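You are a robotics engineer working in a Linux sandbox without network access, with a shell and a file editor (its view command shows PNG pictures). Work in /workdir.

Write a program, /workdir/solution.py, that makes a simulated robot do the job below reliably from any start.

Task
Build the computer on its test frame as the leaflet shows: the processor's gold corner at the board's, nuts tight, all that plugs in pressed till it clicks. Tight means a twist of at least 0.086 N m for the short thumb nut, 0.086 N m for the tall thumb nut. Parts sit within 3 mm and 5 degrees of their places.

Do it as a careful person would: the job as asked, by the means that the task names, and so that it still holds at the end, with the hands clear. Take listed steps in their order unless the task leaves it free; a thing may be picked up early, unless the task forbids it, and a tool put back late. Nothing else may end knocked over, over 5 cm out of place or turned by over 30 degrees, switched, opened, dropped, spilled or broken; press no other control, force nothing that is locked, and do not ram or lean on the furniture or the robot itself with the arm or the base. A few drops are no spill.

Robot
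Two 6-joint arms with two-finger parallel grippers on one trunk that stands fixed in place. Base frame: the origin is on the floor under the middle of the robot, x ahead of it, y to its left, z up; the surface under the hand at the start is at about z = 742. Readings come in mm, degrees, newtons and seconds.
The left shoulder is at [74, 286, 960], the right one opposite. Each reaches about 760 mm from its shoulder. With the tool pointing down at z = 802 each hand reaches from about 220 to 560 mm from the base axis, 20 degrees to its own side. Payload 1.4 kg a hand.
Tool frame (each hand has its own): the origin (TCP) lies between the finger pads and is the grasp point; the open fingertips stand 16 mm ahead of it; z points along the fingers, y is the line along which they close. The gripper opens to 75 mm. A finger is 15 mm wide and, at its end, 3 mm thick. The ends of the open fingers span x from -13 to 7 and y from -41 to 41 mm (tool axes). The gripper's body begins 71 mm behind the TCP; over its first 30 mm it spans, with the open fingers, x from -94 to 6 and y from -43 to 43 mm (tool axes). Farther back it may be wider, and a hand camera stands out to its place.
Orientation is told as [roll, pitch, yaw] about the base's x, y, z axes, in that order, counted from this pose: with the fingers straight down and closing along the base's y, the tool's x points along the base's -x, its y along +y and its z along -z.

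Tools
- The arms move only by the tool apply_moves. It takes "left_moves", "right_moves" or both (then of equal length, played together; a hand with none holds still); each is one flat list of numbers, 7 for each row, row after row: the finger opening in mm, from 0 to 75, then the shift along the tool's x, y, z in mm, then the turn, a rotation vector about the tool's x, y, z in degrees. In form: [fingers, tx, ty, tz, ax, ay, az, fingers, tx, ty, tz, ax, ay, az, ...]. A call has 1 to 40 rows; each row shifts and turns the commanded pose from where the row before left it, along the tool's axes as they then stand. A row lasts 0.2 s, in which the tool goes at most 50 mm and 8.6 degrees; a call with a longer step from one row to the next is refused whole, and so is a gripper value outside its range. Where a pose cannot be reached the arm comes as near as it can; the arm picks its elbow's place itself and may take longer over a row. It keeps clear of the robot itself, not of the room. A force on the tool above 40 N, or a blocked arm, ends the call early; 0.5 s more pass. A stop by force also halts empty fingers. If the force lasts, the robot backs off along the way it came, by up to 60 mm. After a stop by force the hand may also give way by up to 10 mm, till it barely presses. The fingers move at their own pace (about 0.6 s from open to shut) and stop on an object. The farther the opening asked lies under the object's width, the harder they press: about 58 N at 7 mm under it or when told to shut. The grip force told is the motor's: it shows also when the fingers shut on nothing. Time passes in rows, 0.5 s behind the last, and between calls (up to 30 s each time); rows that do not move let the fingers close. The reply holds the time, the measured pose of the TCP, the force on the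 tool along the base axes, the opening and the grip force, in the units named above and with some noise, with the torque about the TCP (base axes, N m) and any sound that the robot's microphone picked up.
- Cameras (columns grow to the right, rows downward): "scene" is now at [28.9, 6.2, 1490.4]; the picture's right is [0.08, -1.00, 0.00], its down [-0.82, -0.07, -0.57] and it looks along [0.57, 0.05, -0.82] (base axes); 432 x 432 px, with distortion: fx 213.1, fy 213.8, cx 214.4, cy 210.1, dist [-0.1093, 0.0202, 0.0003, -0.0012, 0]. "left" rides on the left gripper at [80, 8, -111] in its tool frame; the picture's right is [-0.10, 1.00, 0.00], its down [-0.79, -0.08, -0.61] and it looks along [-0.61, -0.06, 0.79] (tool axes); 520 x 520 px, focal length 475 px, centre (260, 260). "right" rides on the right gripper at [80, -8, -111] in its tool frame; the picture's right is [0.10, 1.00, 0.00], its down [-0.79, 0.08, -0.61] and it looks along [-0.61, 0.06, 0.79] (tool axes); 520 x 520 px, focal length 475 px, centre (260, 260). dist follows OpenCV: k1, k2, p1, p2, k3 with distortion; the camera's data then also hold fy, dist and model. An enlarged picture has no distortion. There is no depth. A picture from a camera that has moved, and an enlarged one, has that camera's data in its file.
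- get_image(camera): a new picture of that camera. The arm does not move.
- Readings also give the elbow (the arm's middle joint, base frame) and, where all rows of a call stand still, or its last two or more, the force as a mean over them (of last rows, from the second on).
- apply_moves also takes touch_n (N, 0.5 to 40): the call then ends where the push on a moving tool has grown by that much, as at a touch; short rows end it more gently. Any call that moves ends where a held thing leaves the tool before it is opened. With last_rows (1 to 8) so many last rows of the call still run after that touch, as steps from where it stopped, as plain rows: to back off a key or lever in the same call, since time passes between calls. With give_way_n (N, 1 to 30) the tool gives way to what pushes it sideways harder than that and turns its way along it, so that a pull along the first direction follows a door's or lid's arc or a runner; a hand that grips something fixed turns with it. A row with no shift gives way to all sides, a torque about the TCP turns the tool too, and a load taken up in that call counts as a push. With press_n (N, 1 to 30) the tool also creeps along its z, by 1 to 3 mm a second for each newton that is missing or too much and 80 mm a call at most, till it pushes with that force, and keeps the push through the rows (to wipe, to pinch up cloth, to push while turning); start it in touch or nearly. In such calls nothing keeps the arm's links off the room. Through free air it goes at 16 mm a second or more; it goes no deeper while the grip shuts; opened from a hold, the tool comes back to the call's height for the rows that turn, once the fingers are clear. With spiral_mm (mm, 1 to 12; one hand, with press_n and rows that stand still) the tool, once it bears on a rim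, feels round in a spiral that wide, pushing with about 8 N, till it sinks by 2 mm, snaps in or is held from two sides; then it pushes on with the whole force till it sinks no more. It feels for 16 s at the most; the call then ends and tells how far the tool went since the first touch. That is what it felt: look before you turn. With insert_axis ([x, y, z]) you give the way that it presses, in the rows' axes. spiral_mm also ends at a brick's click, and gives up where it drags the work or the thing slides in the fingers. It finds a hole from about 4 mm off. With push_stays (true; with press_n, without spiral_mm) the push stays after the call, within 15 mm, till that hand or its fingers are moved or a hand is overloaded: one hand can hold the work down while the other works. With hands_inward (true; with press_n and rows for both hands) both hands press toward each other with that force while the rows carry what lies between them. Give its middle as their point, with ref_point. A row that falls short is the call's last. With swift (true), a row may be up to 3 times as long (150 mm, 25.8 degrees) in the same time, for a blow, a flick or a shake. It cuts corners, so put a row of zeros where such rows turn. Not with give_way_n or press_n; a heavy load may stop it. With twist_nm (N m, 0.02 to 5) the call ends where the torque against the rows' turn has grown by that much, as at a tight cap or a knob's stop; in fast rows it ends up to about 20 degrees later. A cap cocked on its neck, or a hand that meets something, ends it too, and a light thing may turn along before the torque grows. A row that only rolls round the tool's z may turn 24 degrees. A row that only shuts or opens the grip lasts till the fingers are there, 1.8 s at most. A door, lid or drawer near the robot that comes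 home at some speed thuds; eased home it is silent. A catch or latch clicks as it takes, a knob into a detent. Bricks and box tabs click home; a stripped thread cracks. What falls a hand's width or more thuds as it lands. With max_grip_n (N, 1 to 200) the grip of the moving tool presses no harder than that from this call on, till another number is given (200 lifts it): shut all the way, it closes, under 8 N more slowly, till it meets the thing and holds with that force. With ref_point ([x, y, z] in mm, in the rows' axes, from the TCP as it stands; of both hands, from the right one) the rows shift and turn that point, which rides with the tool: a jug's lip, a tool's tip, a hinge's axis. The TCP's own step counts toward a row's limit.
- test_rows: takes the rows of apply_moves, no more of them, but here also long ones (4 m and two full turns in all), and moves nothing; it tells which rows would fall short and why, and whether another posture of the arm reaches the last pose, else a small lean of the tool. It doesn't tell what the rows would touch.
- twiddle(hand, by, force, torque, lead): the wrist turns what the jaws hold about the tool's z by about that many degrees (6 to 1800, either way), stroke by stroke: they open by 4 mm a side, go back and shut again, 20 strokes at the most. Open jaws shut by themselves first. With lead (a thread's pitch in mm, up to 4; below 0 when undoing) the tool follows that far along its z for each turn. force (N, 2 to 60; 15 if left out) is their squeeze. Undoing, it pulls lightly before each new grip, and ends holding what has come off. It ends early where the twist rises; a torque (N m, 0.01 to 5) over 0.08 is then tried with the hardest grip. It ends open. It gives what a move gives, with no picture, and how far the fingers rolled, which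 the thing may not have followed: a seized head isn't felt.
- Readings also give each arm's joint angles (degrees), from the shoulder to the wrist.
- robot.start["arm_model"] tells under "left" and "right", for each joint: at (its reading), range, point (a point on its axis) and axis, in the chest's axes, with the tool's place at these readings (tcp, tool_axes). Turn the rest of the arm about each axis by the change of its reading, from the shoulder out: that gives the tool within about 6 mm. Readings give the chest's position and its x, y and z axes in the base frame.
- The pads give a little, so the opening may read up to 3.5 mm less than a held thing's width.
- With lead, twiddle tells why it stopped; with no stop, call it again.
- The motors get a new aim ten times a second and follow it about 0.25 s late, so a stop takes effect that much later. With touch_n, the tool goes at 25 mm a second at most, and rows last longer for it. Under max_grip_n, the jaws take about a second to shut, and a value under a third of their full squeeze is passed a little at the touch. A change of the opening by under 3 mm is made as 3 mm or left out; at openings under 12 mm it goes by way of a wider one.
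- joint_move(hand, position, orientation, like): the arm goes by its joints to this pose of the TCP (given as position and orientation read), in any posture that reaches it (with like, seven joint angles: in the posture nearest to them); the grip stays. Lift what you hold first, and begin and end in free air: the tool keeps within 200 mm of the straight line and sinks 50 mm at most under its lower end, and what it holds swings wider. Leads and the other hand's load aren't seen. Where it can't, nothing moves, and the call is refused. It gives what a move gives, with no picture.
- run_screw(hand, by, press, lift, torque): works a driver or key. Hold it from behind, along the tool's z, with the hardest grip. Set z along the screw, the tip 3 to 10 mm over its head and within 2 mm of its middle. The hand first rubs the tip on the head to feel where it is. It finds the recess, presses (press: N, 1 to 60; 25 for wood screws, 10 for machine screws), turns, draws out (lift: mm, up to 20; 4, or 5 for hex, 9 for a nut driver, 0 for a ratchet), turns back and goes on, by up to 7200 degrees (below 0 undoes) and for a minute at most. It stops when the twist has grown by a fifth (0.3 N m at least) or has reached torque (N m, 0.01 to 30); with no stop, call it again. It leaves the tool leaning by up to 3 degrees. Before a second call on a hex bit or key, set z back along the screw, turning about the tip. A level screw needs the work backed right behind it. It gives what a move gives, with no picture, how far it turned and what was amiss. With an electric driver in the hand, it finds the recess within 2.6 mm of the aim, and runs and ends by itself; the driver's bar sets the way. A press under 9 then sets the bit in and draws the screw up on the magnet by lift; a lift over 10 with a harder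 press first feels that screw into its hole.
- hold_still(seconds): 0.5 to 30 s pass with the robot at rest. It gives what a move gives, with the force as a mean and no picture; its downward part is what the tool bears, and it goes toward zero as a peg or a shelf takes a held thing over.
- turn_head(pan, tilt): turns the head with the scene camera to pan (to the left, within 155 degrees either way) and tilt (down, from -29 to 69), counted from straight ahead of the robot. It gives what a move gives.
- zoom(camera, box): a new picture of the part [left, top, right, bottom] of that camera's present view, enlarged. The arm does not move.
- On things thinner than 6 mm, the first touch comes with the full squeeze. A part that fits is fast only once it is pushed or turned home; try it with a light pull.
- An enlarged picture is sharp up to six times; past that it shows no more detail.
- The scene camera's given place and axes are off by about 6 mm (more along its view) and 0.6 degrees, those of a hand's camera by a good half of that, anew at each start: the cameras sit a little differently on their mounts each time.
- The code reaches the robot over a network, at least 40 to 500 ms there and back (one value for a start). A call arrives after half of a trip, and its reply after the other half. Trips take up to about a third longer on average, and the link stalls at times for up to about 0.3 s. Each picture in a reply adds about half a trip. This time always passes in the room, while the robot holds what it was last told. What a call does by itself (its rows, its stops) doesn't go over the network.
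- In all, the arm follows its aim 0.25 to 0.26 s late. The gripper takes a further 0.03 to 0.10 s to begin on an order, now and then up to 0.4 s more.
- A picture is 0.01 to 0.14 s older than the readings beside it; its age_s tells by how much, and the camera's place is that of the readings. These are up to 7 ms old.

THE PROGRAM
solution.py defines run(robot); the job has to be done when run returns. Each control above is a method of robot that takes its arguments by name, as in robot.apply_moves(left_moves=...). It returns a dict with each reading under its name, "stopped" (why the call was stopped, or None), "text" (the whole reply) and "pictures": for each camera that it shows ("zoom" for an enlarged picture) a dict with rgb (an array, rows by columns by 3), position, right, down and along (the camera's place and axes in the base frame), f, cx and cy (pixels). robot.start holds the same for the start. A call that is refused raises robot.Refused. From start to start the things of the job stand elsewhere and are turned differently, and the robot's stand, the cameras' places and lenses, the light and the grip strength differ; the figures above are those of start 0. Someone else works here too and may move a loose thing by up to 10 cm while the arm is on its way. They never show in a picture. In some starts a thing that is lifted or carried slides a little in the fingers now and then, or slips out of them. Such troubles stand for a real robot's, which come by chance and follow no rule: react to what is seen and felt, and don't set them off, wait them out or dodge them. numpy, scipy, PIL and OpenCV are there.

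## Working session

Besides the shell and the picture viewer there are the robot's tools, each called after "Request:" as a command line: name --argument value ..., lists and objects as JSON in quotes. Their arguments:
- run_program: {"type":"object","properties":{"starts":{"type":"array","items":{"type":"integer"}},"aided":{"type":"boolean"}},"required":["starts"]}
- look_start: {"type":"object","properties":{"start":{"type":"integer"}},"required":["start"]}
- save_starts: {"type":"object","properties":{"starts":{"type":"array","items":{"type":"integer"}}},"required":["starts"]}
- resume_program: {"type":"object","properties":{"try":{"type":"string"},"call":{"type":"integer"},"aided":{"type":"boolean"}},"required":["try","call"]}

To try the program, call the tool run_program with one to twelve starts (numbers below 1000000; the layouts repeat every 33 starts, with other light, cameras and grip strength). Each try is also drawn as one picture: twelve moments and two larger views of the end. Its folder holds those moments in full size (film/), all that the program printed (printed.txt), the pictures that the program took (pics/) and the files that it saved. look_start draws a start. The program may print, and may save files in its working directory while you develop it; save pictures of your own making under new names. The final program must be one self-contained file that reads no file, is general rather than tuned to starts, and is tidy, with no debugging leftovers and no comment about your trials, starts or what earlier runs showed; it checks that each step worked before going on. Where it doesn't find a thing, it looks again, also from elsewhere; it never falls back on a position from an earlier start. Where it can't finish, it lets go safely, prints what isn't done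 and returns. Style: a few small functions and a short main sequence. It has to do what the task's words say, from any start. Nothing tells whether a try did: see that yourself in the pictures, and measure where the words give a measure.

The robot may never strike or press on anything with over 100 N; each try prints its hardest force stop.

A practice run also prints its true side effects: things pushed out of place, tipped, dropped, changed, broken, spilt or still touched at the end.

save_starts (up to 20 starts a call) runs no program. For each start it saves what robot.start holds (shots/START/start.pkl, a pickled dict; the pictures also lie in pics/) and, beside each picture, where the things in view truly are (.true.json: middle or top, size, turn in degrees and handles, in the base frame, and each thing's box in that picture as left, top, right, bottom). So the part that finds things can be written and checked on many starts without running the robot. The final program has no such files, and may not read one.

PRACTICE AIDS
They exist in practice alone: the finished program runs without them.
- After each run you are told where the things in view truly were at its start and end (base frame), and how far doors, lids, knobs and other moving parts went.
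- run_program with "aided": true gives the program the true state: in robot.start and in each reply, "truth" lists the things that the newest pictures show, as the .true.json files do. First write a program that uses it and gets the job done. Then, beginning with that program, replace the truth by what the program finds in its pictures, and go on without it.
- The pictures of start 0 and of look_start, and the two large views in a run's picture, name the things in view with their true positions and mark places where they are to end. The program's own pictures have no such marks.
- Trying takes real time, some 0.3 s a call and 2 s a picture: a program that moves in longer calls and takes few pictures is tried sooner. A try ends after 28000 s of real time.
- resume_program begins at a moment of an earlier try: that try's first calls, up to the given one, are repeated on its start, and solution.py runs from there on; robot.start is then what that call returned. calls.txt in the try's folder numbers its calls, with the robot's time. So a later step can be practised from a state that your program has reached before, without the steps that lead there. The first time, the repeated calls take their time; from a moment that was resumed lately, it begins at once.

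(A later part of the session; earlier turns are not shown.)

```bash
cd /workdir && cat src/80_skills.py
```

```text
# ---------------------------------------------------------------- looking closely

def outlooks(arm, points, heights, distances, pitches):
    """Tool poses in which the arm's camera faces some points: the poses, their costs, the camera's offsets and the lines of sight."""
    targets = [shift(*-apply(shift(80, 0, -111) @ turn(y=-27), distance * Z)) for distance in distances]
    poses = np.array([shift(*points.mean(0)) @ turn(z=yaw) @ turn(x=sway) @ turn(y=pitch) @ OVER @ target
                      for yaw in range(0, 360, 15) for sway in (-30, 0, 30) for pitch in pitches for target in targets])
    cost = reach_cost(arm, shift(z=-20) @ poses, heights, [75])
    cost += np.random.default_rng(arm.bench.attempt).random(len(cost)) * min(arm.bench.attempt, 3)
    poses, cost = poses[np.isfinite(cost)], cost[np.isfinite(cost)]
    eyes = (poses @ arm.camera.local)[:, :3, 3]
    lines, blocked = heights.sight(points, eyes)
    return poses, cost + 4 * blocked, eyes - points.mean(0), lines


def viewpoints(bench, arms, point, count, distance):
    """One of the arms and tool poses from which its camera sees a point, from well different sides."""
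    heights, found = bench.heights(*bench.arms), []
    for arm in arms:
        poses, cost, eyes, _ = outlooks(arm, (point + 4 * Z)[None], heights, (distance, distance + 65), (-40, -20, 0, 20))
        if len(poses):
            cost, total, chosen = cost + norm(eyes, axis=1) / 60 + 3 * (.7 - unit(eyes)[:, 2]).clip(0), 0, []
            for _ in range(count):
                total, chosen = total + cost.min(), chosen + [poses[cost.argmin()]]
                cost = cost + 12 * (unit(eyes) @ unit(eyes[cost.argmin()]) - .4).clip(0)
            found.append((total, arm, chosen))
    return min(found, key=lambda f: f[0], default=(0, None, []))[1:]


def look_from(arm, pose):
    arm.opening = 75
    arm.travel(pose)
    return arm.bench.look(arm)


def calibrate(bench, arms):
    """Has each of these hands look at the frame and at its tray, to learn anew where it truly is."""
    for arm in arms:
        arm.other().park()
        arm.forget()
        arm.misses, tray = 0, bench.trays[bench.arms.index(arm)]
        for thing, count in ((bench.frame, 2), (tray, 1)):
            for pose in viewpoints(bench, [arm], apply(thing.pose(), thing.solids[0].points.mean(0)), count, 380)[1]:
                look_from(arm, pose)


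def post_watcher(bench, part, pose):
    """Sends the free hand to where it sees a held part at this pose from the side. Gives the arms that can then see it."""
    arm, other, tool, points = part.holder(), part.holder().other(), pose @ inv(part.local), apply(pose, part.kind.dots)
    points = points[np.argsort(points[:, 2])[np.linspace(0, len(points) // 2, 10).astype(int)]]
    poses, cost, eyes, lines = outlooks(other, points, bench.heights(part, *bench.arms), (300, 380, 465), (-45, -30, -15, 0))
    hidden = np.any([distance_to(solids, apply(inv(at), lines)) < 2 for solids, at in gripper(tool, arm.gap)], (0, 3))
    cost += 4 * hidden.mean(1) + norm(eyes, axis=1) / 200 + 4 * (unit(eyes) @ unit((tool @ arm.camera.local)[:3, 3] - points.mean(0))) ** 2
    order = np.argsort(cost)
    for k in order[apart((arm.shoulder, tool), (other.shoulder, poses[order])) > 190][:40]:
        way = np.array([other.pose_at(joints) for joints in other.route(poses[k])[::-3]])
        if apart((arm.shoulder, tool), (other.shoulder, way)).min() > 190 and clearance(tool[None], 75, way, 75, 7).min() > 45:
            note('  watcher', cost[k], eyes[k])
            look_from(other, poses[k])
            return other, arm
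    return arm,


def inspect(bench, part):
    """Looks at a stray part from two sides and finds anew how it lies, there or nearby. Tells whether it is found."""
    for _ in range(3):
        middle, size, wide, close = part.middle(), part.kind.size, [], []
        arm, poses = viewpoints(bench, bench.arms, middle, 2, max(190, 1.65 * size + 60))
        for pose in poses:
            arm.other().park()
            wide.append(look_from(arm, pose))
            close.append(bench.picture(arm, middle + (size / 2 + 18) * np.r_[np.eye(3), -np.eye(3)]))
        if close and spot(bench, part, close, middle, 18 + size / 6):
            part.turn_round(close, 0)
            if bench.world.observe(close[-1], part) != 0:
                part.stray = False
                return True
        if not (wide and spot(bench, part, wide, middle, 115)):
            break
    return False


def find(bench, part):
    """Makes sure where a stray part is: about where it was, else wherever the head or a hand sees it."""
    last, (x, y, z) = part.middle(), bench.table.place()
    if part.solids and bench.attempt % 3 < 2 and inspect(bench, part):
        return
    part.solids = None
    survey(bench)
    if part.solids and inspect(bench, part):
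        return
    for point in sorted(grid(x + 60, x + MAT_DEPTH, y - MAT_WIDTH + 70, y, 170, z), key=lambda point: norm(point - last)):
        arm, poses = viewpoints(bench, bench.arms, point, 1, 330)
        for pose in poses:
            arm.other().park()
            part.solids = None
            if spot(bench, part, [look_from(arm, pose)], point, 115) and inspect(bench, part):
                return
    part.solids = None
    raise Trouble(f'the {part.name} is not in sight')


# ---------------------------------------------------------------- taking parts, passing them on and setting them down

def close_on(bench, part, hold):
    """Shuts the fingers on a part, which from then on moves with the hand."""
    arm = hold.arm
    arm.grip(0)
    if not max(hold.width - 3.6, 1) < arm.gap < hold.width + 1.5:
        part.stray = not part.holder()
        raise Trouble(f'the fingers missed the {part.name}')
    part.hand_to(arm)
    part.loosen((.3, 2, .3, 3, 1, 3), arm.pose(), arm.place())
    bench.world.impose(part, arm, arm.pose() @ inv(hold.tool), (50, .15, 50, .4, 50, .4), arm.pose() @ shift(z=8))
    arm.load = part


def take(bench, part, hold):
    """Picks a part up."""
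    arm = hold.arm

    def grasp(height):
        tool = part.pose() @ hold.tool
        return shift(*height * (Z - tool[2, 1] * tool[:3, 1])) @ tool

    arm.other().park()
    arm.opening = opening_for(hold.width)
    tips = np.concatenate(hand_dots(arm.opening)[:2])
    above = 3 - bench.heights(*bench.arms).headroom(grasp(0)[None], tips, 6)[0].clip(max=0)
    arm.travel(grasp(above + 25))
    bench.look(arm)
    view = bench.examine(arm, part)
    if not view or part.turn_round([view], .3):
        part.stray = True
        raise Trouble(f'the {part.name} is not as it was')
    arm.glide(grasp(above))
    bench.examine(arm, part)
    arm.reach(grasp(above), 2.5)
    arm.glide(grasp(-.7))
    bench.examine(arm, part)
    arm.reach(grasp(-.7), 1.5)
    if bench.heights(part, *bench.arms).headroom(grasp(0)[None], tips, 0)[0] < 2:
        arm.land([arm.pose()], 1.5, arm.tip())
    note('  grasp off', step_to(grasp(0), arm.pose()))
    close_on(bench, part, hold)
    under = CHEST_FRONT + 12 - apply(part.pose(), part.kind.points)[:, 0].min()
    if under > 0:
        arm.glide(shift(z=12) @ arm.pose(), shift(under, 0, 12) @ arm.pose())
    arm.lift(45)


def pass_on(bench, part, hold, meeting):
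    """Passes a part from the hand that holds it to the other."""
    giver, taker = part.holder(), hold.arm
    taker.park()
    giver.travel(meeting @ inv(part.local))
    bench.examine(giver, part)
    taker.opening = opening_for(hold.width)
    taker.travel(part.pose() @ hold.tool @ shift(z=-100))
    try:
        for back in (45, 22, 0):
            taker.glide(part.pose() @ hold.tool @ shift(z=-back))
            if not any([bench.examine(taker, part), bench.examine(giver, part)]) and back == 45:
                raise Trouble(f'the {part.name} is not seen in the hand')
        taker.reach(part.pose() @ hold.tool, 1.5)
        note('  pass off', step_to(part.pose() @ hold.tool, taker.pose()))
        close_on(bench, part, hold)
    finally:
        free = giver if taker.load else taker
        free.release()
        free.glide(free.pose() @ shift(z=-100))
        free.park()


def fetch(bench, part, way):
    if not part.holder():
        take(bench, part, way.holds[0])
    if way.meeting is not None:
        pass_on(bench, part, way.holds[1], way.meeting)


def let_go(bench, part, parent):
    """Opens the hand without a push on the part, which stays on the parent, and draws the hand up."""
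    arm = part.holder()
    part.hand_to(parent)
    part.loosen((.7, .7, .7, 1.5, 1.5, 1.5))
    arm.load = None
    arm.push(arm.pose(), -Z, part.place())
    arm.release()
    arm.lift(50)


def set_down(bench, part, pose):
    arm = part.holder()
    arm.other().park()
    arm.travel(shift(z=25) @ pose @ inv(part.local))
    bench.look(arm)
    bench.examine(arm, part)
    arm.glide(shift(z=6) @ pose @ inv(part.local))
    arm.land([shift(z=-1) @ pose @ inv(part.local)], 2, part.middle())
    part.stray = True
    let_go(bench, part, None)


def put_aside(bench, part, kept_free=()):
    """Takes a part to a free place, not under any of these poses of the frame."""
    if part.stray:
        find(bench, part)
    part.level()
    way = Planner(bench, part).to_rest(kept_free)
    fetch(bench, part, way)
    set_down(bench, part, way.goal)


def bring(bench, part, parent, seat):
    """Gets a part into a hand that can take it to its seat. Gives the seat, turned as suits that hand."""
    for _ in range(4):
        if part.stray:
            find(bench, part)
        part.level()
        goal = parent.pose() @ seat
        way = Planner(bench, part, goal).to_seat()
        note('way', [(h.arm.side, h.width, h.tool[:3, 3], round(180 - tilt_of(part.pose() @ h.tool))) for h in way.holds], way.cost, way.goal[:3, 3])
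        fetch(bench, part, way)
        if norm(way.goal[:3, 3] - goal[:3, 3]) < 1:
            return seat @ inv(goal) @ way.goal
        set_down(bench, part, way.goal)
    raise Trouble(f'the {part.name} does not come to hand')


# ---------------------------------------------------------------- drawing the frame within reach

def draw_frame(bench, move):
    """Draws the frame over the mat with both hands, pulling the harder the more it lags."""
    frame, pair = bench.frame, handles(bench, move)
    note('handles', move, [(h.width, h.tool[:3, 3], round(180 - tilt_of(h.tool))) for h in pair])
    bench.arms[1].park()
    for arm, tool, width in pair:
        arm.opening = opening_for(width + 2)
        for go, height in ((arm.travel, 45), (arm.glide, 20)):
            go(shift(z=height) @ frame.pose() @ tool)
            bench.look(arm)
        arm.reach(frame.pose() @ tool, 2)
    for arm in bench.arms:
        arm.grip(0)
    if not all(width - 4.5 < arm.gap < width + 2 for arm, _, width in pair):
        raise Trouble('the fingers missed the frame')
    starts, before, pulls = [arm.pose() for arm in bench.arms], np.array([arm.tip() for arm in bench.arms]), [6 * unit(move)] * 2
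    for share in np.r_[np.linspace(0, 1, int(norm(move) / 20) + 2)[1:], 1, 1]:
        aims = [arm.joints_at(shift(*share * move) @ start) + arm.bias + lead(arm.side, arm.joints, pull, arm.tip())
                for arm, start, pull in zip(bench.arms, starts, pulls)]
        bench.play({arm: np.linspace(arm.aim, aim, 5)[1:] for arm, aim in zip(bench.arms, aims)})
        after = np.array([arm.tip() for arm in bench.arms])
        lags = (before + share * move - after) * [1, 1, 0]
        pulls = (pulls + .05 * lags).clip(-13, 13)
        if share == 1 and norm(lags, axis=1).max() < 5:
            break
    note('  lag', *lags, *pulls)
    angle = np.degrees(np.arcsin(np.cross(unit(before[1] - before[0]), unit(after[1] - after[0]))[2]))
    frame.local = about(before.mean(0), np.r_[(after - before).mean(0)[:2], 0, 0, 0, angle]) @ frame.local
    frame.loosen((3, 3, .2, .05, .05, 1.5))
    for arm in bench.arms:
        arm.push(arm.pose(), 0 * Z, arm.tip())
        arm.release()
    for arm in bench.arms:
        arm.lift(60)
        bench.look(arm)


def bring_frame_near(bench):
    """Clears the frame's way and draws it nearer, as long as that helps."""
    for _ in range(3):
        move = best_move(bench)
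        if not move.any() or bench.attempt > 3:
            return
        for part in bench.parts:
            if part.holder() or part.solids and not part.parent and swept(bench, part, move[None])[0]:
                put_aside(bench, part, [shift(*share * move) @ bench.frame.pose() for share in (.25, .5, .75, 1)])
        draw_frame(bench, move)
```

```bash
cd /workdir && cat src/85_fit.py src/90_main.py src/70_find.py
```

```text
# ---------------------------------------------------------------- fitting parts

def offset(part, parent, seat):
    """How far a part is beside its seat, and how far the points of its underside are above their places there."""
    pose = inv(parent.pose()) @ part.pose()
    return (pose - seat)[:2, 3], (apply(pose, part.kind.sole) - apply(seat, part.kind.sole))[:, 2]


def sits(part, parent, seat):
    """Whether a part that does not plug in has gone down over its posts or into its socket; a nut, as far as its thread."""
    beside, above = offset(part, parent, seat)
    if part.kind in NUTS:
        return norm(beside) < 1.2 and above.max() < part.kind.entry - .5
    return norm(beside) < 2.5 and above.max() < min(part.kind.entry - 1, 3)


def press(bench, part, parent, seat):
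    """Presses a held part down; one that plugs in, harder and harder until it clicks or goes astray."""
    arm, clicks, start = part.holder(), bench.clicks, part.place()
    goal = shift(z=-offset(part, parent, seat)[1].mean()) @ arm.pose()
    for force in range(6, 32, 5) if part.kind.clicks else [5]:
        able = arm.push(goal, -force * Z, start)
        note('  pressed', force, part.place() - start, arm.force)
        if bench.clicks > clicks or not able or norm((part.place() - start)[:2]) > 3 + force / 10:
            break
    if part.kind.clicks and bench.clicks == clicks:
        arm.push(arm.pose(), -Z, start)
        part.unsettle()


def insert(bench, part, parent, seat):
    """Dips a held part into its seat until it goes in, and presses it home. Gives the arms that watch."""
    arm, entry, clicks, aside = part.holder(), part.kind.entry, bench.clicks, np.zeros(2)

    def tool(height):
        return parent.pose() @ shift(*aside, entry + height) @ seat @ inv(part.local)

    def watch():
        if bench.clicks == clicks:
            for watcher in watchers:
                bench.examine(watcher, part, parent, seat)
        note('  off', step_to(seat, inv(parent.pose()) @ part.pose()))

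    def home():
        return bench.clicks > clicks if part.kind.clicks else sits(part, parent, seat)

    arm.other().park()
    arm.travel(tool(20))
    bench.look(arm)
    watchers = post_watcher(bench, part, tool(4) @ part.local)
    watch()
    for attempt in range(6):
        if attempt % 3 == 0:
            arm.glide(tool(5))
            watch()
            arm.reach(tool(3), 2.5)
        arm.land([tool(3), tool(3), tool(-1.5)], 3, part.place())
        note('  pecked', step_to(seat, inv(parent.pose()) @ part.pose()), aside)
        part.loosen((.2, .1, .3, .2, .7, .2), arm.pose(), arm.place())
        parent.loosen((.2, .2, 0, 0, 0, .05))
        watch()
        beside, above = offset(part, parent, seat)
        if not home() and part.kind not in NUTS and norm(beside) < 2.5 and above.mean() < entry + (.7 if norm(beside) < 1.3 else -1.5):
            press(bench, part, parent, seat)
            watch()
        if home():
            return watchers
        aside = (aside - .6 * beside + apply(turn(z=137.5 * (attempt + 6 * bench.attempt)), (.3 + .1 * attempt) * X)[:2]).clip(-2.5, 2.5)
    raise Trouble(f'the {part.name} did not go into its seat')


def fit_part(bench, part, parent, seat):
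    """Puts a part on its seat and makes sure that it is there."""
    if part.stray:
        find(bench, part)
    if part.kind.clicks or part.holder() or not sits(part, parent, seat):
        seat = bring(bench, part, parent, seat)
        watchers = insert(bench, part, parent, seat)
        if part.kind.clicks:
            part.fitted = True
        let_go(bench, part, parent)
        if not part.kind.clicks:
            views = [view for watcher in watchers if (view := bench.examine(watcher, part, parent, seat))]
            note('  seated', step_to(seat, part.local))
            if not views or not sits(part, parent, seat) or part.turn_round(views, .3):
                part.stray = True
                raise Trouble(f'the {part.name} does not sit')
    part.fitted = True


def strokes_for(bench, part, pose):
    """An arm, its opening and its tool's poses, against the nut's seat, through the best stroke that turns the nut clockwise."""
    heights, head, found = bench.heights(part, *bench.arms), shift(z=part.kind.points[:, 2].max() - 2.5), []
    for arm, pitch, opening in itertools.product(bench.arms, (-14, 0, -25), (30, 24)):
        tools = np.array([head @ turn(z=-a) @ turn(y=pitch) @ OVER @ shift(z=4 - TIP) for a in np.arange(0, 360, 7.2)])
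        cost = reach_cost(arm, pose @ tools, heights, [opening]) + abs(pitch + 14) / 50 + (30 - opening) / 10
        for count, first in itertools.product(range(7, 32, 2), range(len(tools))):
            chosen = (first + np.arange(count)) % len(tools)
            found.append((cost[chosen].max() + 60 / count, arm, opening, tools[chosen]))
    cost, *best = min(found, key=lambda f: f[0])
    note('  tighten', cost, best[0].side, best[1], len(best[2]), 180 - tilt_of(best[2][0]))
    if not np.isfinite(cost):
        raise Trouble(f'no hand can turn the {part.name}')
    return best


def stroke(part, arm, opening, poses, test):
    """Turns a nut through one stroke and goes back. With test, tells whether it resisted a twist above the one asked for."""
    def turn_through(way, **options):
        return arm.follow(arm.led(way) + lead(arm.side, way, -2 * Z, part.place()), **options)

    arm.reach(poses[0], 2)
    arm.grip(0, 45)
    if not 12 < arm.gap < 18:
        part.fitted, part.stray = False, True
        raise Trouble(f'the fingers missed the {part.name}')
    way = arm.joints_at(poses)
    resisted = test and bool(turn_through(way[1:4], expected='torque grew', twist_nm=.1)['stopped'])
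    way = way[:9:2] if resisted else way[::2]
    turn_through(way[1 + test:], swift=True)
    note('  stroke', test, resisted, step_to(arm.pose_at(way[-1]), arm.pose()), arm.gap)
    arm.opening = opening
    arm.move(way[::-1], [arm.aim], swift=True, max_grip_n=200)
    return resisted


def tighten(bench, part, parent, seat):
    """Turns a nut down on its post until it is so tight that the fingers slip on it and it twice resists the test."""
    arm, opening, tools = strokes_for(bench, part, parent.pose() @ seat)
    arm.other().park()
    arm.opening, resisted = opening, 0
    for go, height in ((arm.travel, 30), (arm.glide, 16)):
        go(shift(z=height) @ parent.pose() @ seat @ tools[0])
        bench.look(arm)
    for count, turned in enumerate(np.arange(0, 6000, 7.2 * (len(tools) - 1))):
        if count % 4 == 3:
            bench.look(arm)
        resisted = resisted + 1 if stroke(part, arm, opening, parent.pose() @ seat @ tools, bool(turned > 1700)) else 0
        if resisted == 2:
            return arm.lift(40)
    part.fitted, part.stray = False, True
    raise Trouble(f'the {part.name} does not get tight')


# ---------------------------------------------------------------- the job

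TRIES = 8


def mount(bench, part, parent, seat):
    """One step of the leaflet."""
    if not part.fitted:
        fit_part(bench, part, parent, seat)
    part.settle(parent, seat, (.5, .5, .2, .05, .05, .25))
    if part.kind in NUTS:
        tighten(bench, part, parent, seat)


def recover(bench):
    """After some trouble, gets both hands clear, with what they still hold, and looks over the table."""
    for arm in bench.arms:
        if not arm.load:
            arm.release()
    for arm in bench.arms:
        if arm.place()[2] < 900 or arm.adrift:
            arm.lift(40)
    if bench.attempt % 3 == 0 or not any(arm.load for arm in bench.arms):
        survey(bench)
    calibrate(bench, [arm for arm in bench.arms if not arm.load and (arm.misses or bench.attempt % 3 == 0)])


def persist(action, bench, *arguments):
    """Does something, and tries again after any trouble."""
    for bench.attempt in range(TRIES):
        try:
            if bench.attempt:
                recover(bench)
            return action(bench, *arguments)
        except Exception as trouble:
            note('TROUBLE', trouble if isinstance(trouble, Trouble) else traceback.format_exc()[-600:].replace('\n', ' '))
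            if bench.attempt == TRIES - 1:
                raise


def stand_down(bench):
    """Sets down what a hand still holds and takes both hands away."""
    for arm in bench.arms:
        if arm.load:
            put_aside(bench, arm.load)
    for arm in bench.arms:
        arm.park()


def run(robot):
    bench, steps = Bench(robot), list(STEPS)
    try:
        bench.face_table()
        persist(survey, bench)
        persist(calibrate, bench, bench.arms)
        persist(bring_frame_near, bench)
        while steps:
            kind, on_board, seat = steps[0]
            part = next(part for part in bench.parts if part.kind is kind and not part.fitted)
            persist(mount, bench, part, bench.board if on_board else bench.frame, seat)
            steps.pop(0)
    except Exception as trouble:
        print(f'Stopped: {trouble}. Not fitted:', ', '.join(kind.name for kind, _, _ in steps))
            recover(bench)
        persist(stand_down, bench)


# ---------------------------------------------------------------- finding the things

def survey(bench):
    """With the arms aside, finds the mat, the trays, the frame and every part whose place is not known."""
    for arm in bench.arms:
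        arm.park()
    view = bench.overview()
    if not bench.table.solids:
        bench.table.solids, bench.table.local = TABLE, find_mat(view)
    x, y = bench.table.place()[:2]
    for thing, solids, turns, places in (
            (bench.trays[0], LEFT_TRAY, range(-110, -69, 4), grid(x + 130, x + 450, y - 280, y, 8, 748)),
            (bench.trays[1], RIGHT_TRAY, range(-110, -69, 4), grid(x + 80, x + 380, y - 760, y - 460, 8, 748)),
            (bench.frame, FRAME, range(0, 360, 6), grid(x + 80, x + 400, y - 580, y - 240, 12, 749))):
        if not (thing.solids and bench.world.observe(view, thing)):
            place_anew(bench, view, thing, solids, np.array([shift(*p) @ turn(z=a) for p in places for a in turns]))
    bench.table.local = find_mat(view)
    for least, part in itertools.product((.25, .12), bench.parts):
        if not part.solids:
            spot(bench, part, [view], least=least)


def place_anew(bench, view, thing, solids, poses):
    """Searches a view for a tray or the frame, with the parts on it."""
    riders = [part for part in bench.parts if part.rides_on(thing)]
    whole = solids + sum((placed(inv(thing.pose()) @ part.pose(), part.kind.solids) for part in riders), [])
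    merit, pose = seek([Evidence(view, bench.world.bodies([thing, *riders]))], Looks(whole), poses, (9, 9, 3, .2, .2, 3), lambda _: [0], tries=3)
    if merit < .05:
        raise Trouble(f'the {thing.name} is not in sight')
    for part in riders:
        part.solids = part.kind.solids
    thing.solids = solids
    thing.settle(None, shift(*view.on_level(view.project(pose[:3, 3])[0], poses[0, 2, 3])) @ turn(z=yaw_of(pose)), (4, 4, .3, .05, .05, 1))
    bench.world.observe(view, thing)


@functools.cache
def looks_of(kind):
    return Looks(kind.solids, len(kind.turns))


def scatter(kind, places, heights, leans):
    """Poses in which a part may have come to rest at these places, as on a level top or leaning by about one of the leans."""
    random, count = np.random.default_rng(0), len(places)
    lean = random.normal(size=(count, 3)) * random.choice(leans, (count, 1))
    turns = Rotation.from_rotvec(lean, degrees=True) * Rotation.from_rotvec(random.uniform(0, 360, (count, 1)) * Z, degrees=True)
    poses = np.array([UP, *kind.rests, *kind.rests[1:2]])[random.integers(len(kind.rests[1:2] + kind.rests) + 1, size=count)]
    poses[:, :3, :3] = turns.as_matrix() @ poses[:, :3, :3]
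    poses[:, :3, 3] = places - poses[:, :3, :3] @ kind.middle
    for half, margin in zip(np.array_split(poses, 2), (-4, 0)):
        half[:, 2, 3] -= heights.headroom(half, kind.feet, margin)
    return poses


def spot(bench, part, views, near=None, within=0, least=.12):
    """Searches the views for a part, on the whole table or near a point. Tells whether it is found."""
    kind, looks, (x, y, _) = part.kind, looks_of(part.kind), bench.table.place()
    evidence = [Evidence(view, bench.world.bodies([part])) for view in views]
    heights = bench.heights(part, bench.chest, *bench.arms)

    def unlikely(poses):
        sunk, afloat = (sign * heights.headroom(poses, kind.feet, 4 * sign) for sign in (-1, 1))
        level = (poses[:, 2, :3] @ kind.ups.T).max(1)
        beyond = (abs((poses @ np.r_[kind.middle, 1])[:, :2] - (x + MAT_DEPTH / 2, y - MAT_WIDTH / 2)) - (MAT_DEPTH / 2, MAT_WIDTH / 2)).max(1)
        return ((np.maximum(sunk, afloat) - 2).clip(0) / 10) ** 2 + .12 * (1 - level.clip(0) ** 12) + (beyond - 14).clip(0) / 40

    places = grid(x - 10, x + MAT_DEPTH + 5, y - MAT_WIDTH, y + 18, 2) if near is None else near + grid(-within, within, -within, within, 2)
    places[:, 2] = heights.at(places, -4)
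    places = places[places[:, 2] < TABLE_TOP + 30] if near is None else places
    odds = sum(e.suggests(looks, places + min(kind.size / 5, 25) * Z) for e in evidence) ** 2 + 1e-6
    places = np.random.default_rng(0).choice(places, 30000, p=odds / odds.sum())
    poses = scatter(kind, places, heights, (0, 0, 0, 10) if near is None else (0, 8, 20, 40))
    merit, pose = seek(evidence, looks, poses, (*[kind.size / 25 + 1] * 3, 9, 9, 9), unlikely, [part.pose()] * bool(part.solids))
    if merit > least:
        part.put(views[-1].camera, inv(views[-1].pose) @ pose, (1.5, 1.5, 1.5, 3, 3, 3), stray=True)
        part.hand_to(None)
    return merit > least
```

```bash
cd /workdir && cat src/60_arm.py src/65_bench.py
```

```text
# ---------------------------------------------------------------- moving the arms

class Trouble(Exception):
    """A step did not go as planned."""


class Arm(Hand):
    """A hand that can be moved. Its aim, the commanded joints, has to lead the joints by a bias, by their drag and for its load."""

    def __init__(self, bench, side):
        super().__init__(bench.world, side)
        self.bench, self.load, self.opening, self.checks, self.misses, self.adrift = bench, None, 75., 0, 0, False
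        self.read(bench.robot.start)
        self.aim, self.bias, self.drag, self.vague = self.joints, np.zeros(6), np.zeros(6), 9.

    def read(self, reply):
        reading = shift(*reply[self.side + '_position'])
        reading[:3, :3] = Rotation.from_euler('xyz', reply[self.side + '_orientation'], degrees=True).as_matrix() * [-1, 1, -1]
        self.take(reading)
        self.gap, self.force = reply[self.side + '_finger_gap'], np.array(reply[self.side + '_contact_force'])

    def other(self):
        return next(arm for arm in self.bench.arms if arm is not self)

    def tip(self):
        return apply(self.pose(), TIP * Z)

    def steps(self, aims, pace=1.):
        """The aims with enough between them that each is one row from the one before."""
        found, last = [], self.aim
        for aim in np.clip(aims, RANGES[:, 0] + 1, RANGES[:, 1] - 1):
            step = jacobian(self.side, last) @ (aim - last) / pace
            count = int(max(norm(step[:3]) / 40, norm(step[3:]) / 8.1, abs(aim - last).max() / 12 / pace)) + 1
            found += list(np.linspace(last, aim, count + 1)[1:])
            last = aim
        return found

    def rows(self, aims):
        poses = chain(self.side, np.array([self.aim, *aims]))[0]
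        return [round(float(v), 4) for step in inv(poses[:-1]) @ poses[1:] for v in (self.opening, *step[:3, 3], *turn_of(step))]

    def follow(self, aims, expected=None, **options):
        return self.bench.play({self: self.steps(aims, 2.5 if options.get('swift') else 1)}, expected, **options)

    def grip(self, opening, force=200):
        self.opening = opening
        self.follow([self.aim], max_grip_n=force)

    def release(self):
        self.load = None
        self.grip(self.opening or opening_for(self.gap + 1))

    def line(self, *poses):
        """The joints along the straight ways from pose to pose."""
        found = [self.pose()]
        for pose in poses:
            start, step = found[-1], step_to(found[-1], pose)
            count = int(max(norm(step[:3]) / 15, norm(step[3:]) / 5)) + 1
            found += [about(start[:3, 3], step * (k + 1) / count) @ start for k in range(count)]
        return self.joints_at(np.array(found[1:]))

    def holding(self, joints):
        """The aim that holds the arm, with its load, at these joints."""
        if not self.load:
            return joints + self.bias
        middle = apply(chain(self.side, joints)[0] @ self.load.local, self.load.kind.middle)
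        return joints + self.bias + lead(self.side, joints, self.load.kind.weight * Z, middle)

    def led(self, way):
        """The aims that bring the joints along a way."""
        aims = []
        for last, joints in zip([self.joints, *way], way):
            self.drag = np.where(abs(joints - last) > .03, DRAG * np.sign(joints - last), self.drag)
            aims.append(self.holding(joints) + self.drag)
        return aims

    def move(self, way, first=(), **options):
        """Leads the joints along a way, after some first aims, and learns the bias from where they stop."""
        start = self.place()
        self.follow([*first, *self.led(way)], **options)
        self.vague += .25 + (norm(self.place() - start) / 70) ** 2
        self.vague /= self.vague + 1
        self.bias = (self.bias + self.vague * (self.aim - self.drag - self.holding(self.joints))).clip(-9, 9)

    def glide(self, *poses):
        self.move(self.line(*poses))

    def reach(self, pose, within):
        """Glides to a pose, again if the fingertips are not within so many mm of their place."""
        for _ in range(3):
            if norm(apply(pose, TIP * Z) - self.tip()) > within:
                self.glide(pose)

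    def land(self, poses, force, point):
        """Glides through the poses and at the last presses straight down with a force, at a point."""
        aims = self.led(self.line(*poses))
        self.follow(aims + [aims[-1] + lead(self.side, self.joints, -share * force * Z, point) for share in (0, .5, 1)])

    def push(self, pose, force, point):
        """Pushes with a force at a point, as if the hand were to stay in this pose. Tells whether the arm could."""
        aim = self.holding(self.joints_at(pose)) + lead(self.side, self.joints, force, point)
        reply = self.follow(np.linspace(self.aim, aim, 5)[1:], 'out of reach|stopped')
        return not reply['stopped'] and 'out of reach' not in reply['text']

    def lift(self, height):
        """Goes straight up, also with a new load, and there sets the robot's commanded pose anew if it may be off."""
        goal = shift(z=height) @ self.pose()
        for _ in range(4):
            self.vague += 9
            self.move(self.line(goal), expected='out of reach')
            if self.place()[2] > goal[2, 3] - max(8, height / 4):
                break
        else:
            raise Trouble(f'the {self.side} hand is caught')
        if self.adrift:
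            aim, pose, self.adrift = self.joints, chain(self.side, self.joints)[0], False
            angles = Rotation.from_matrix(pose[:3, :3] * [-1, 1, -1]).as_euler('xyz', degrees=True)
            self.bench.call('joint_move', hand=self.side, position=pose[:3, 3].tolist(), orientation=angles.tolist(),
                            like=np.insert(aim, 2, 0).tolist())
            self.aim, self.bias = aim, self.bias + aim - self.holding(self.joints)

    def route(self, pose):
        """The joints on a way up, over everything and down to a pose."""
        goal, heights = self.joints_at(pose), self.bench.heights(self.load, *self.bench.arms)
        points = np.concatenate(hand_dots(self.opening if not self.load else self.gap)
                                + ((apply(self.load.local, self.load.kind.dots),) if self.load else ()))
        poses = np.array([self.pose_at(q) for q in np.linspace(self.joints, goal, int(abs(goal - self.joints).max() / 3) + 3)])
        height = poses[:, 2, 3] + np.maximum(20 - heights.headroom(poses, points, 18), 0)
        poses[:, 2, 3] = np.minimum(np.maximum.accumulate(height), np.maximum.accumulate(height[::-1])[::-1])
        over = self.joints_at(poses)
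        over = np.r_[over[:1], over[:-1:2], over[-1:], over[-1:]]
        down = [shift(z=z) @ pose for z in np.arange(0, max(poses[-1, 2, 3] - pose[2, 3], 1), 25)[::-1]]
        return np.clip(np.r_[self.line(poses[0]), over, self.joints_at(np.array(down))], RANGES[:, 0] + 3, RANGES[:, 1] - 3)

    def travel(self, pose):
        self.vague += 2
        self.move(self.route(pose))
        if self.load:
            self.load.loosen((.5, .1, .5, .3, 1, .3), self.pose(), self.place())

    def park(self):
        pose = shift(150, 520 * SIDE[self.side], 1000) @ turn(z=40 * SIDE[self.side]) @ OVER
        if norm(pose[:3, 3] - self.place()) > 40:
            self.travel(pose)


# ---------------------------------------------------------------- the bench: the robot and all that it knows

class Part(Thing):
    """One part of the computer. It has no shape in the world while it is not known where it is."""

    def __init__(self, world, kind):
        super().__init__(world, kind.name, None)
        self.kind, self.stray, self.fitted = kind, True, False

    def holder(self):
        return self.parent if isinstance(self.parent, Hand) else None

    def put(self, parent, local, doubt, stray=False):
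        self.settle(parent, local, doubt)
        self.solids, self.stray = self.kind.solids, stray

    def unsettle(self):
        super().unsettle()
        if not self.holder() and self.kind is not BOARD:
            self.loosen((2, 2, 1.5, 4, 4, 4))

    def middle(self):
        return apply(self.pose(), self.kind.middle)

    def turn_round(self, views, margin):
        """Corrects the part's pose if its colours show that it is the other way round. Tells whether they do."""
        scene, pose = self.world.bodies([self]), self.pose()
        for twin in self.kind.twins:
            votes = sum((favour(view, scene, self.solids, pose, pose @ twin) for view in views), [])
            note('  twin', len(votes), sum(votes) / (len(votes) + 20))
            if sum(votes) / (len(votes) + 20) > margin:
                self.local, margin = inv(self.base()) @ pose @ twin, sum(votes) / (len(votes) + 20)
        return not np.allclose(pose, self.pose())

    def level(self):
        """Turns a round part that lies about its own axis, so that its y is level."""
        up = self.pose()[2, :3]
        if len(self.kind.turns) > 4 and abs(up[2]) < .9:
            self.local = self.local @ turn(z=np.degrees(np.arctan2(up[1], up[0])))


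class Bench:
    def __init__(self, robot):
        self.robot, self.world, self.clicks, self.attempt = robot, World(), 0, 0
        self.arms = [Arm(self, side) for side in SIDE]
        self.head, self.table, self.frame, *self.trays = (
            Thing(self.world, name, None) for name in ('head', 'table', 'frame', 'left tray', 'right tray'))
        self.chest, self.parts = Thing(self.world, 'chest', CHEST), []
        for tray, homes in zip(self.trays, (LEFT_HOMES, RIGHT_HOMES)):
            for kind, home in homes:
                self.parts.append(Part(self.world, kind))
                self.parts[-1].settle(tray, home, (1, 1, .3, .1, .1, .5) if kind in (BOARD, PROCESSOR) else (.7, 1, .4, .7, 2.5, 1))
                self.parts[-1].stray = False
        self.parts += [Part(self.world, kind) for kind in STRAYS]
        self.board = self.parts[0]
        self.lenses = {name: {**picture, 'size': len(picture['rgb'])} for name, picture in robot.start['pictures'].items()}

    def call(self, name, **arguments):
        reply = getattr(self.robot, name)(**arguments)
        for arm in self.arms if 'left_position' in reply else ():
            arm.read(reply)
        self.clicks += 'snap' in reply.get('text', '')
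        return reply

    def play(self, aims, expected=None, **options):
        """Leads one arm or both through their aims. Raises Trouble if the robot stops early or falls short, unless that is expected."""
        count = max(map(len, aims.values()))
        aims = {arm: list(way) + [way[-1]] * (count - len(way)) for arm, way in aims.items()}
        for first in range(0, count, 40):
            rows = {arm.side + '_moves': arm.rows(way[first:first + 40]) for arm, way in aims.items()}
            reply = self.call('apply_moves', **rows, **options)
            short = re.search(r'out of reach.*?row (\d+)', reply['text'])
            for arm, way in aims.items():
                arm.aim = way[first:first + (int(short[1]) if short else 40)][-1]
                arm.adrift |= bool(short or reply['stopped'])
                if reply['stopped']:
                    arm.aim, arm.bias, arm.vague = arm.joints, np.zeros(6), 9.
                    arm.adrift = 'now the measured one' not in reply['text']
            self.check_loads()
            if short or reply['stopped']:
                if expected and re.search(expected, reply['text']):
                    break
                raise Trouble(reply['stopped'] or 'a pose was out of reach')
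        return reply

    def check_loads(self):
        """Raises Trouble if a part has slipped out of a hand, and then takes it to lie right below."""
        for arm in self.arms:
            if arm.load and arm.gap < .8:
                part, arm.load = arm.load, None
                fall = self.heights(part, self.chest, *self.arms).headroom(part.pose()[None], part.kind.feet, -2)[0]
                part.put(None, shift(z=-fall) @ part.pose(), (3,) * 6, stray=True)
                raise Trouble(f'the {part.name} has slipped out of the hand')

    def heights(self, *without):
        return Heights(self.world.bodies(without))

    def face_table(self):
        self.call('turn_head', pan=0, tilt=60)
        self.head.settle(None, self.picture().told, (5, 5, 8, .6, .6, .6))

    def picture(self, arm=None, points=None):
        """A view of a hand's camera (the head's if none), enlarged round these points if there are any."""
        name, camera = (arm.side, arm.camera) if arm else ('scene', self.head)
        if points is None:
            view = View(self.call('get_image', camera=name)['pictures'][name], camera)
        else:
            view = View(self.call('zoom', camera=name, box=self.box_round(name, camera, points))['pictures']['zoom'], camera)
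        if arm:
            arm.take(view.told @ inv(MOUNT[name]))
        view.pose = camera.pose()
        return view

    def pixels_of(self, name, camera, points):
        lens, local = self.lenses[name], apply(inv(camera.pose()), points)
        flat, (k1, k2, *_) = local[:, :2] / np.maximum(local[:, 2:], 1), lens.get('dist', (0, 0))
        square = (flat ** 2).sum(1, keepdims=True)
        return [lens['cx'], lens['cy']] + lens['f'] * flat * (1 + k1 * square + k2 * square ** 2), lens['size']

    def box_round(self, name, camera, points):
        pixels, size = self.pixels_of(name, camera, points)
        pixels = pixels.clip(0, size)
        least = size / 2 * max(self.lenses[name]['f'] / norm(points.mean(0) - camera.place()) / 6.5, .18)
        half = min(max(np.ptp(pixels, axis=0).max() / 2 + size / 25, least), size / 2)
        centre = np.clip((pixels.min(0) + pixels.max(0)) / 2, half, size - half)
        return [float(v) for v in np.r_[centre - half, centre + half]]

    def look(self, arm):
        """Learns from the large things in a hand camera's view where the camera is, and where they are. Gives the view."""
        view, hands = self.picture(arm), [body for hand in self.arms for body in hand.bodies()]
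        found = [self.world.observe(view, thing) for thing in (self.frame, self.board, *self.trays) if thing.solids
                 and not isinstance(thing.parent, Arm) and len(outline(view, thing.bodies(), hands)[0]) > 150]
        arm.misses = 0 if any(found) else arm.misses + (0 in found)
        if arm.misses == 2:
            raise Trouble(f'the {arm.side} hand has lost its bearings')
        if not arm.load and arm.gap > 14 and arm.checks < 6:
            arm.checks += bool(self.world.observe(view, arm, bodies=arm.bodies()[:2]))
        return view

    def examine(self, arm, part, parent=None, seat=None):
        """Fits a part to an enlarged picture, after the parent if that has a seat for it. Gives the view if the part is there."""
        points = apply(part.pose(), part.kind.points)
        if parent:
            points = np.r_[points, apply(parent.pose() @ seat, grid(-25, 26, -25, 26, 50))]
        view = self.picture(arm, points)
        if parent:
            self.world.observe(view, parent, self.frame)
        return view if self.world.observe(view, part) else None

    def overview(self):
        """A sharp view of the whole table from the head."""
        (low, high), pictures = np.sort(self.pixels_of('scene', self.head, grid(165, 790, -580, 600, 20, TABLE_TOP))[0], 0)[[0, -1]], []
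        size = self.lenses['scene']['size']
        side = max(size / 6, (high[1] - low[1]) / 2 + 4)
        for left in np.linspace(low[0], high[0] - side, int((high[0] - low[0]) / (side - 8)) + 1).clip(0, size - side):
            for top in (low[1], high[1] - side):
                box = [float(v) for v in (left, top, left + side, top + side)]
                pictures.append(self.call('zoom', camera='scene', box=box)['pictures']['zoom'])
        return mosaic(pictures, self.head)
```

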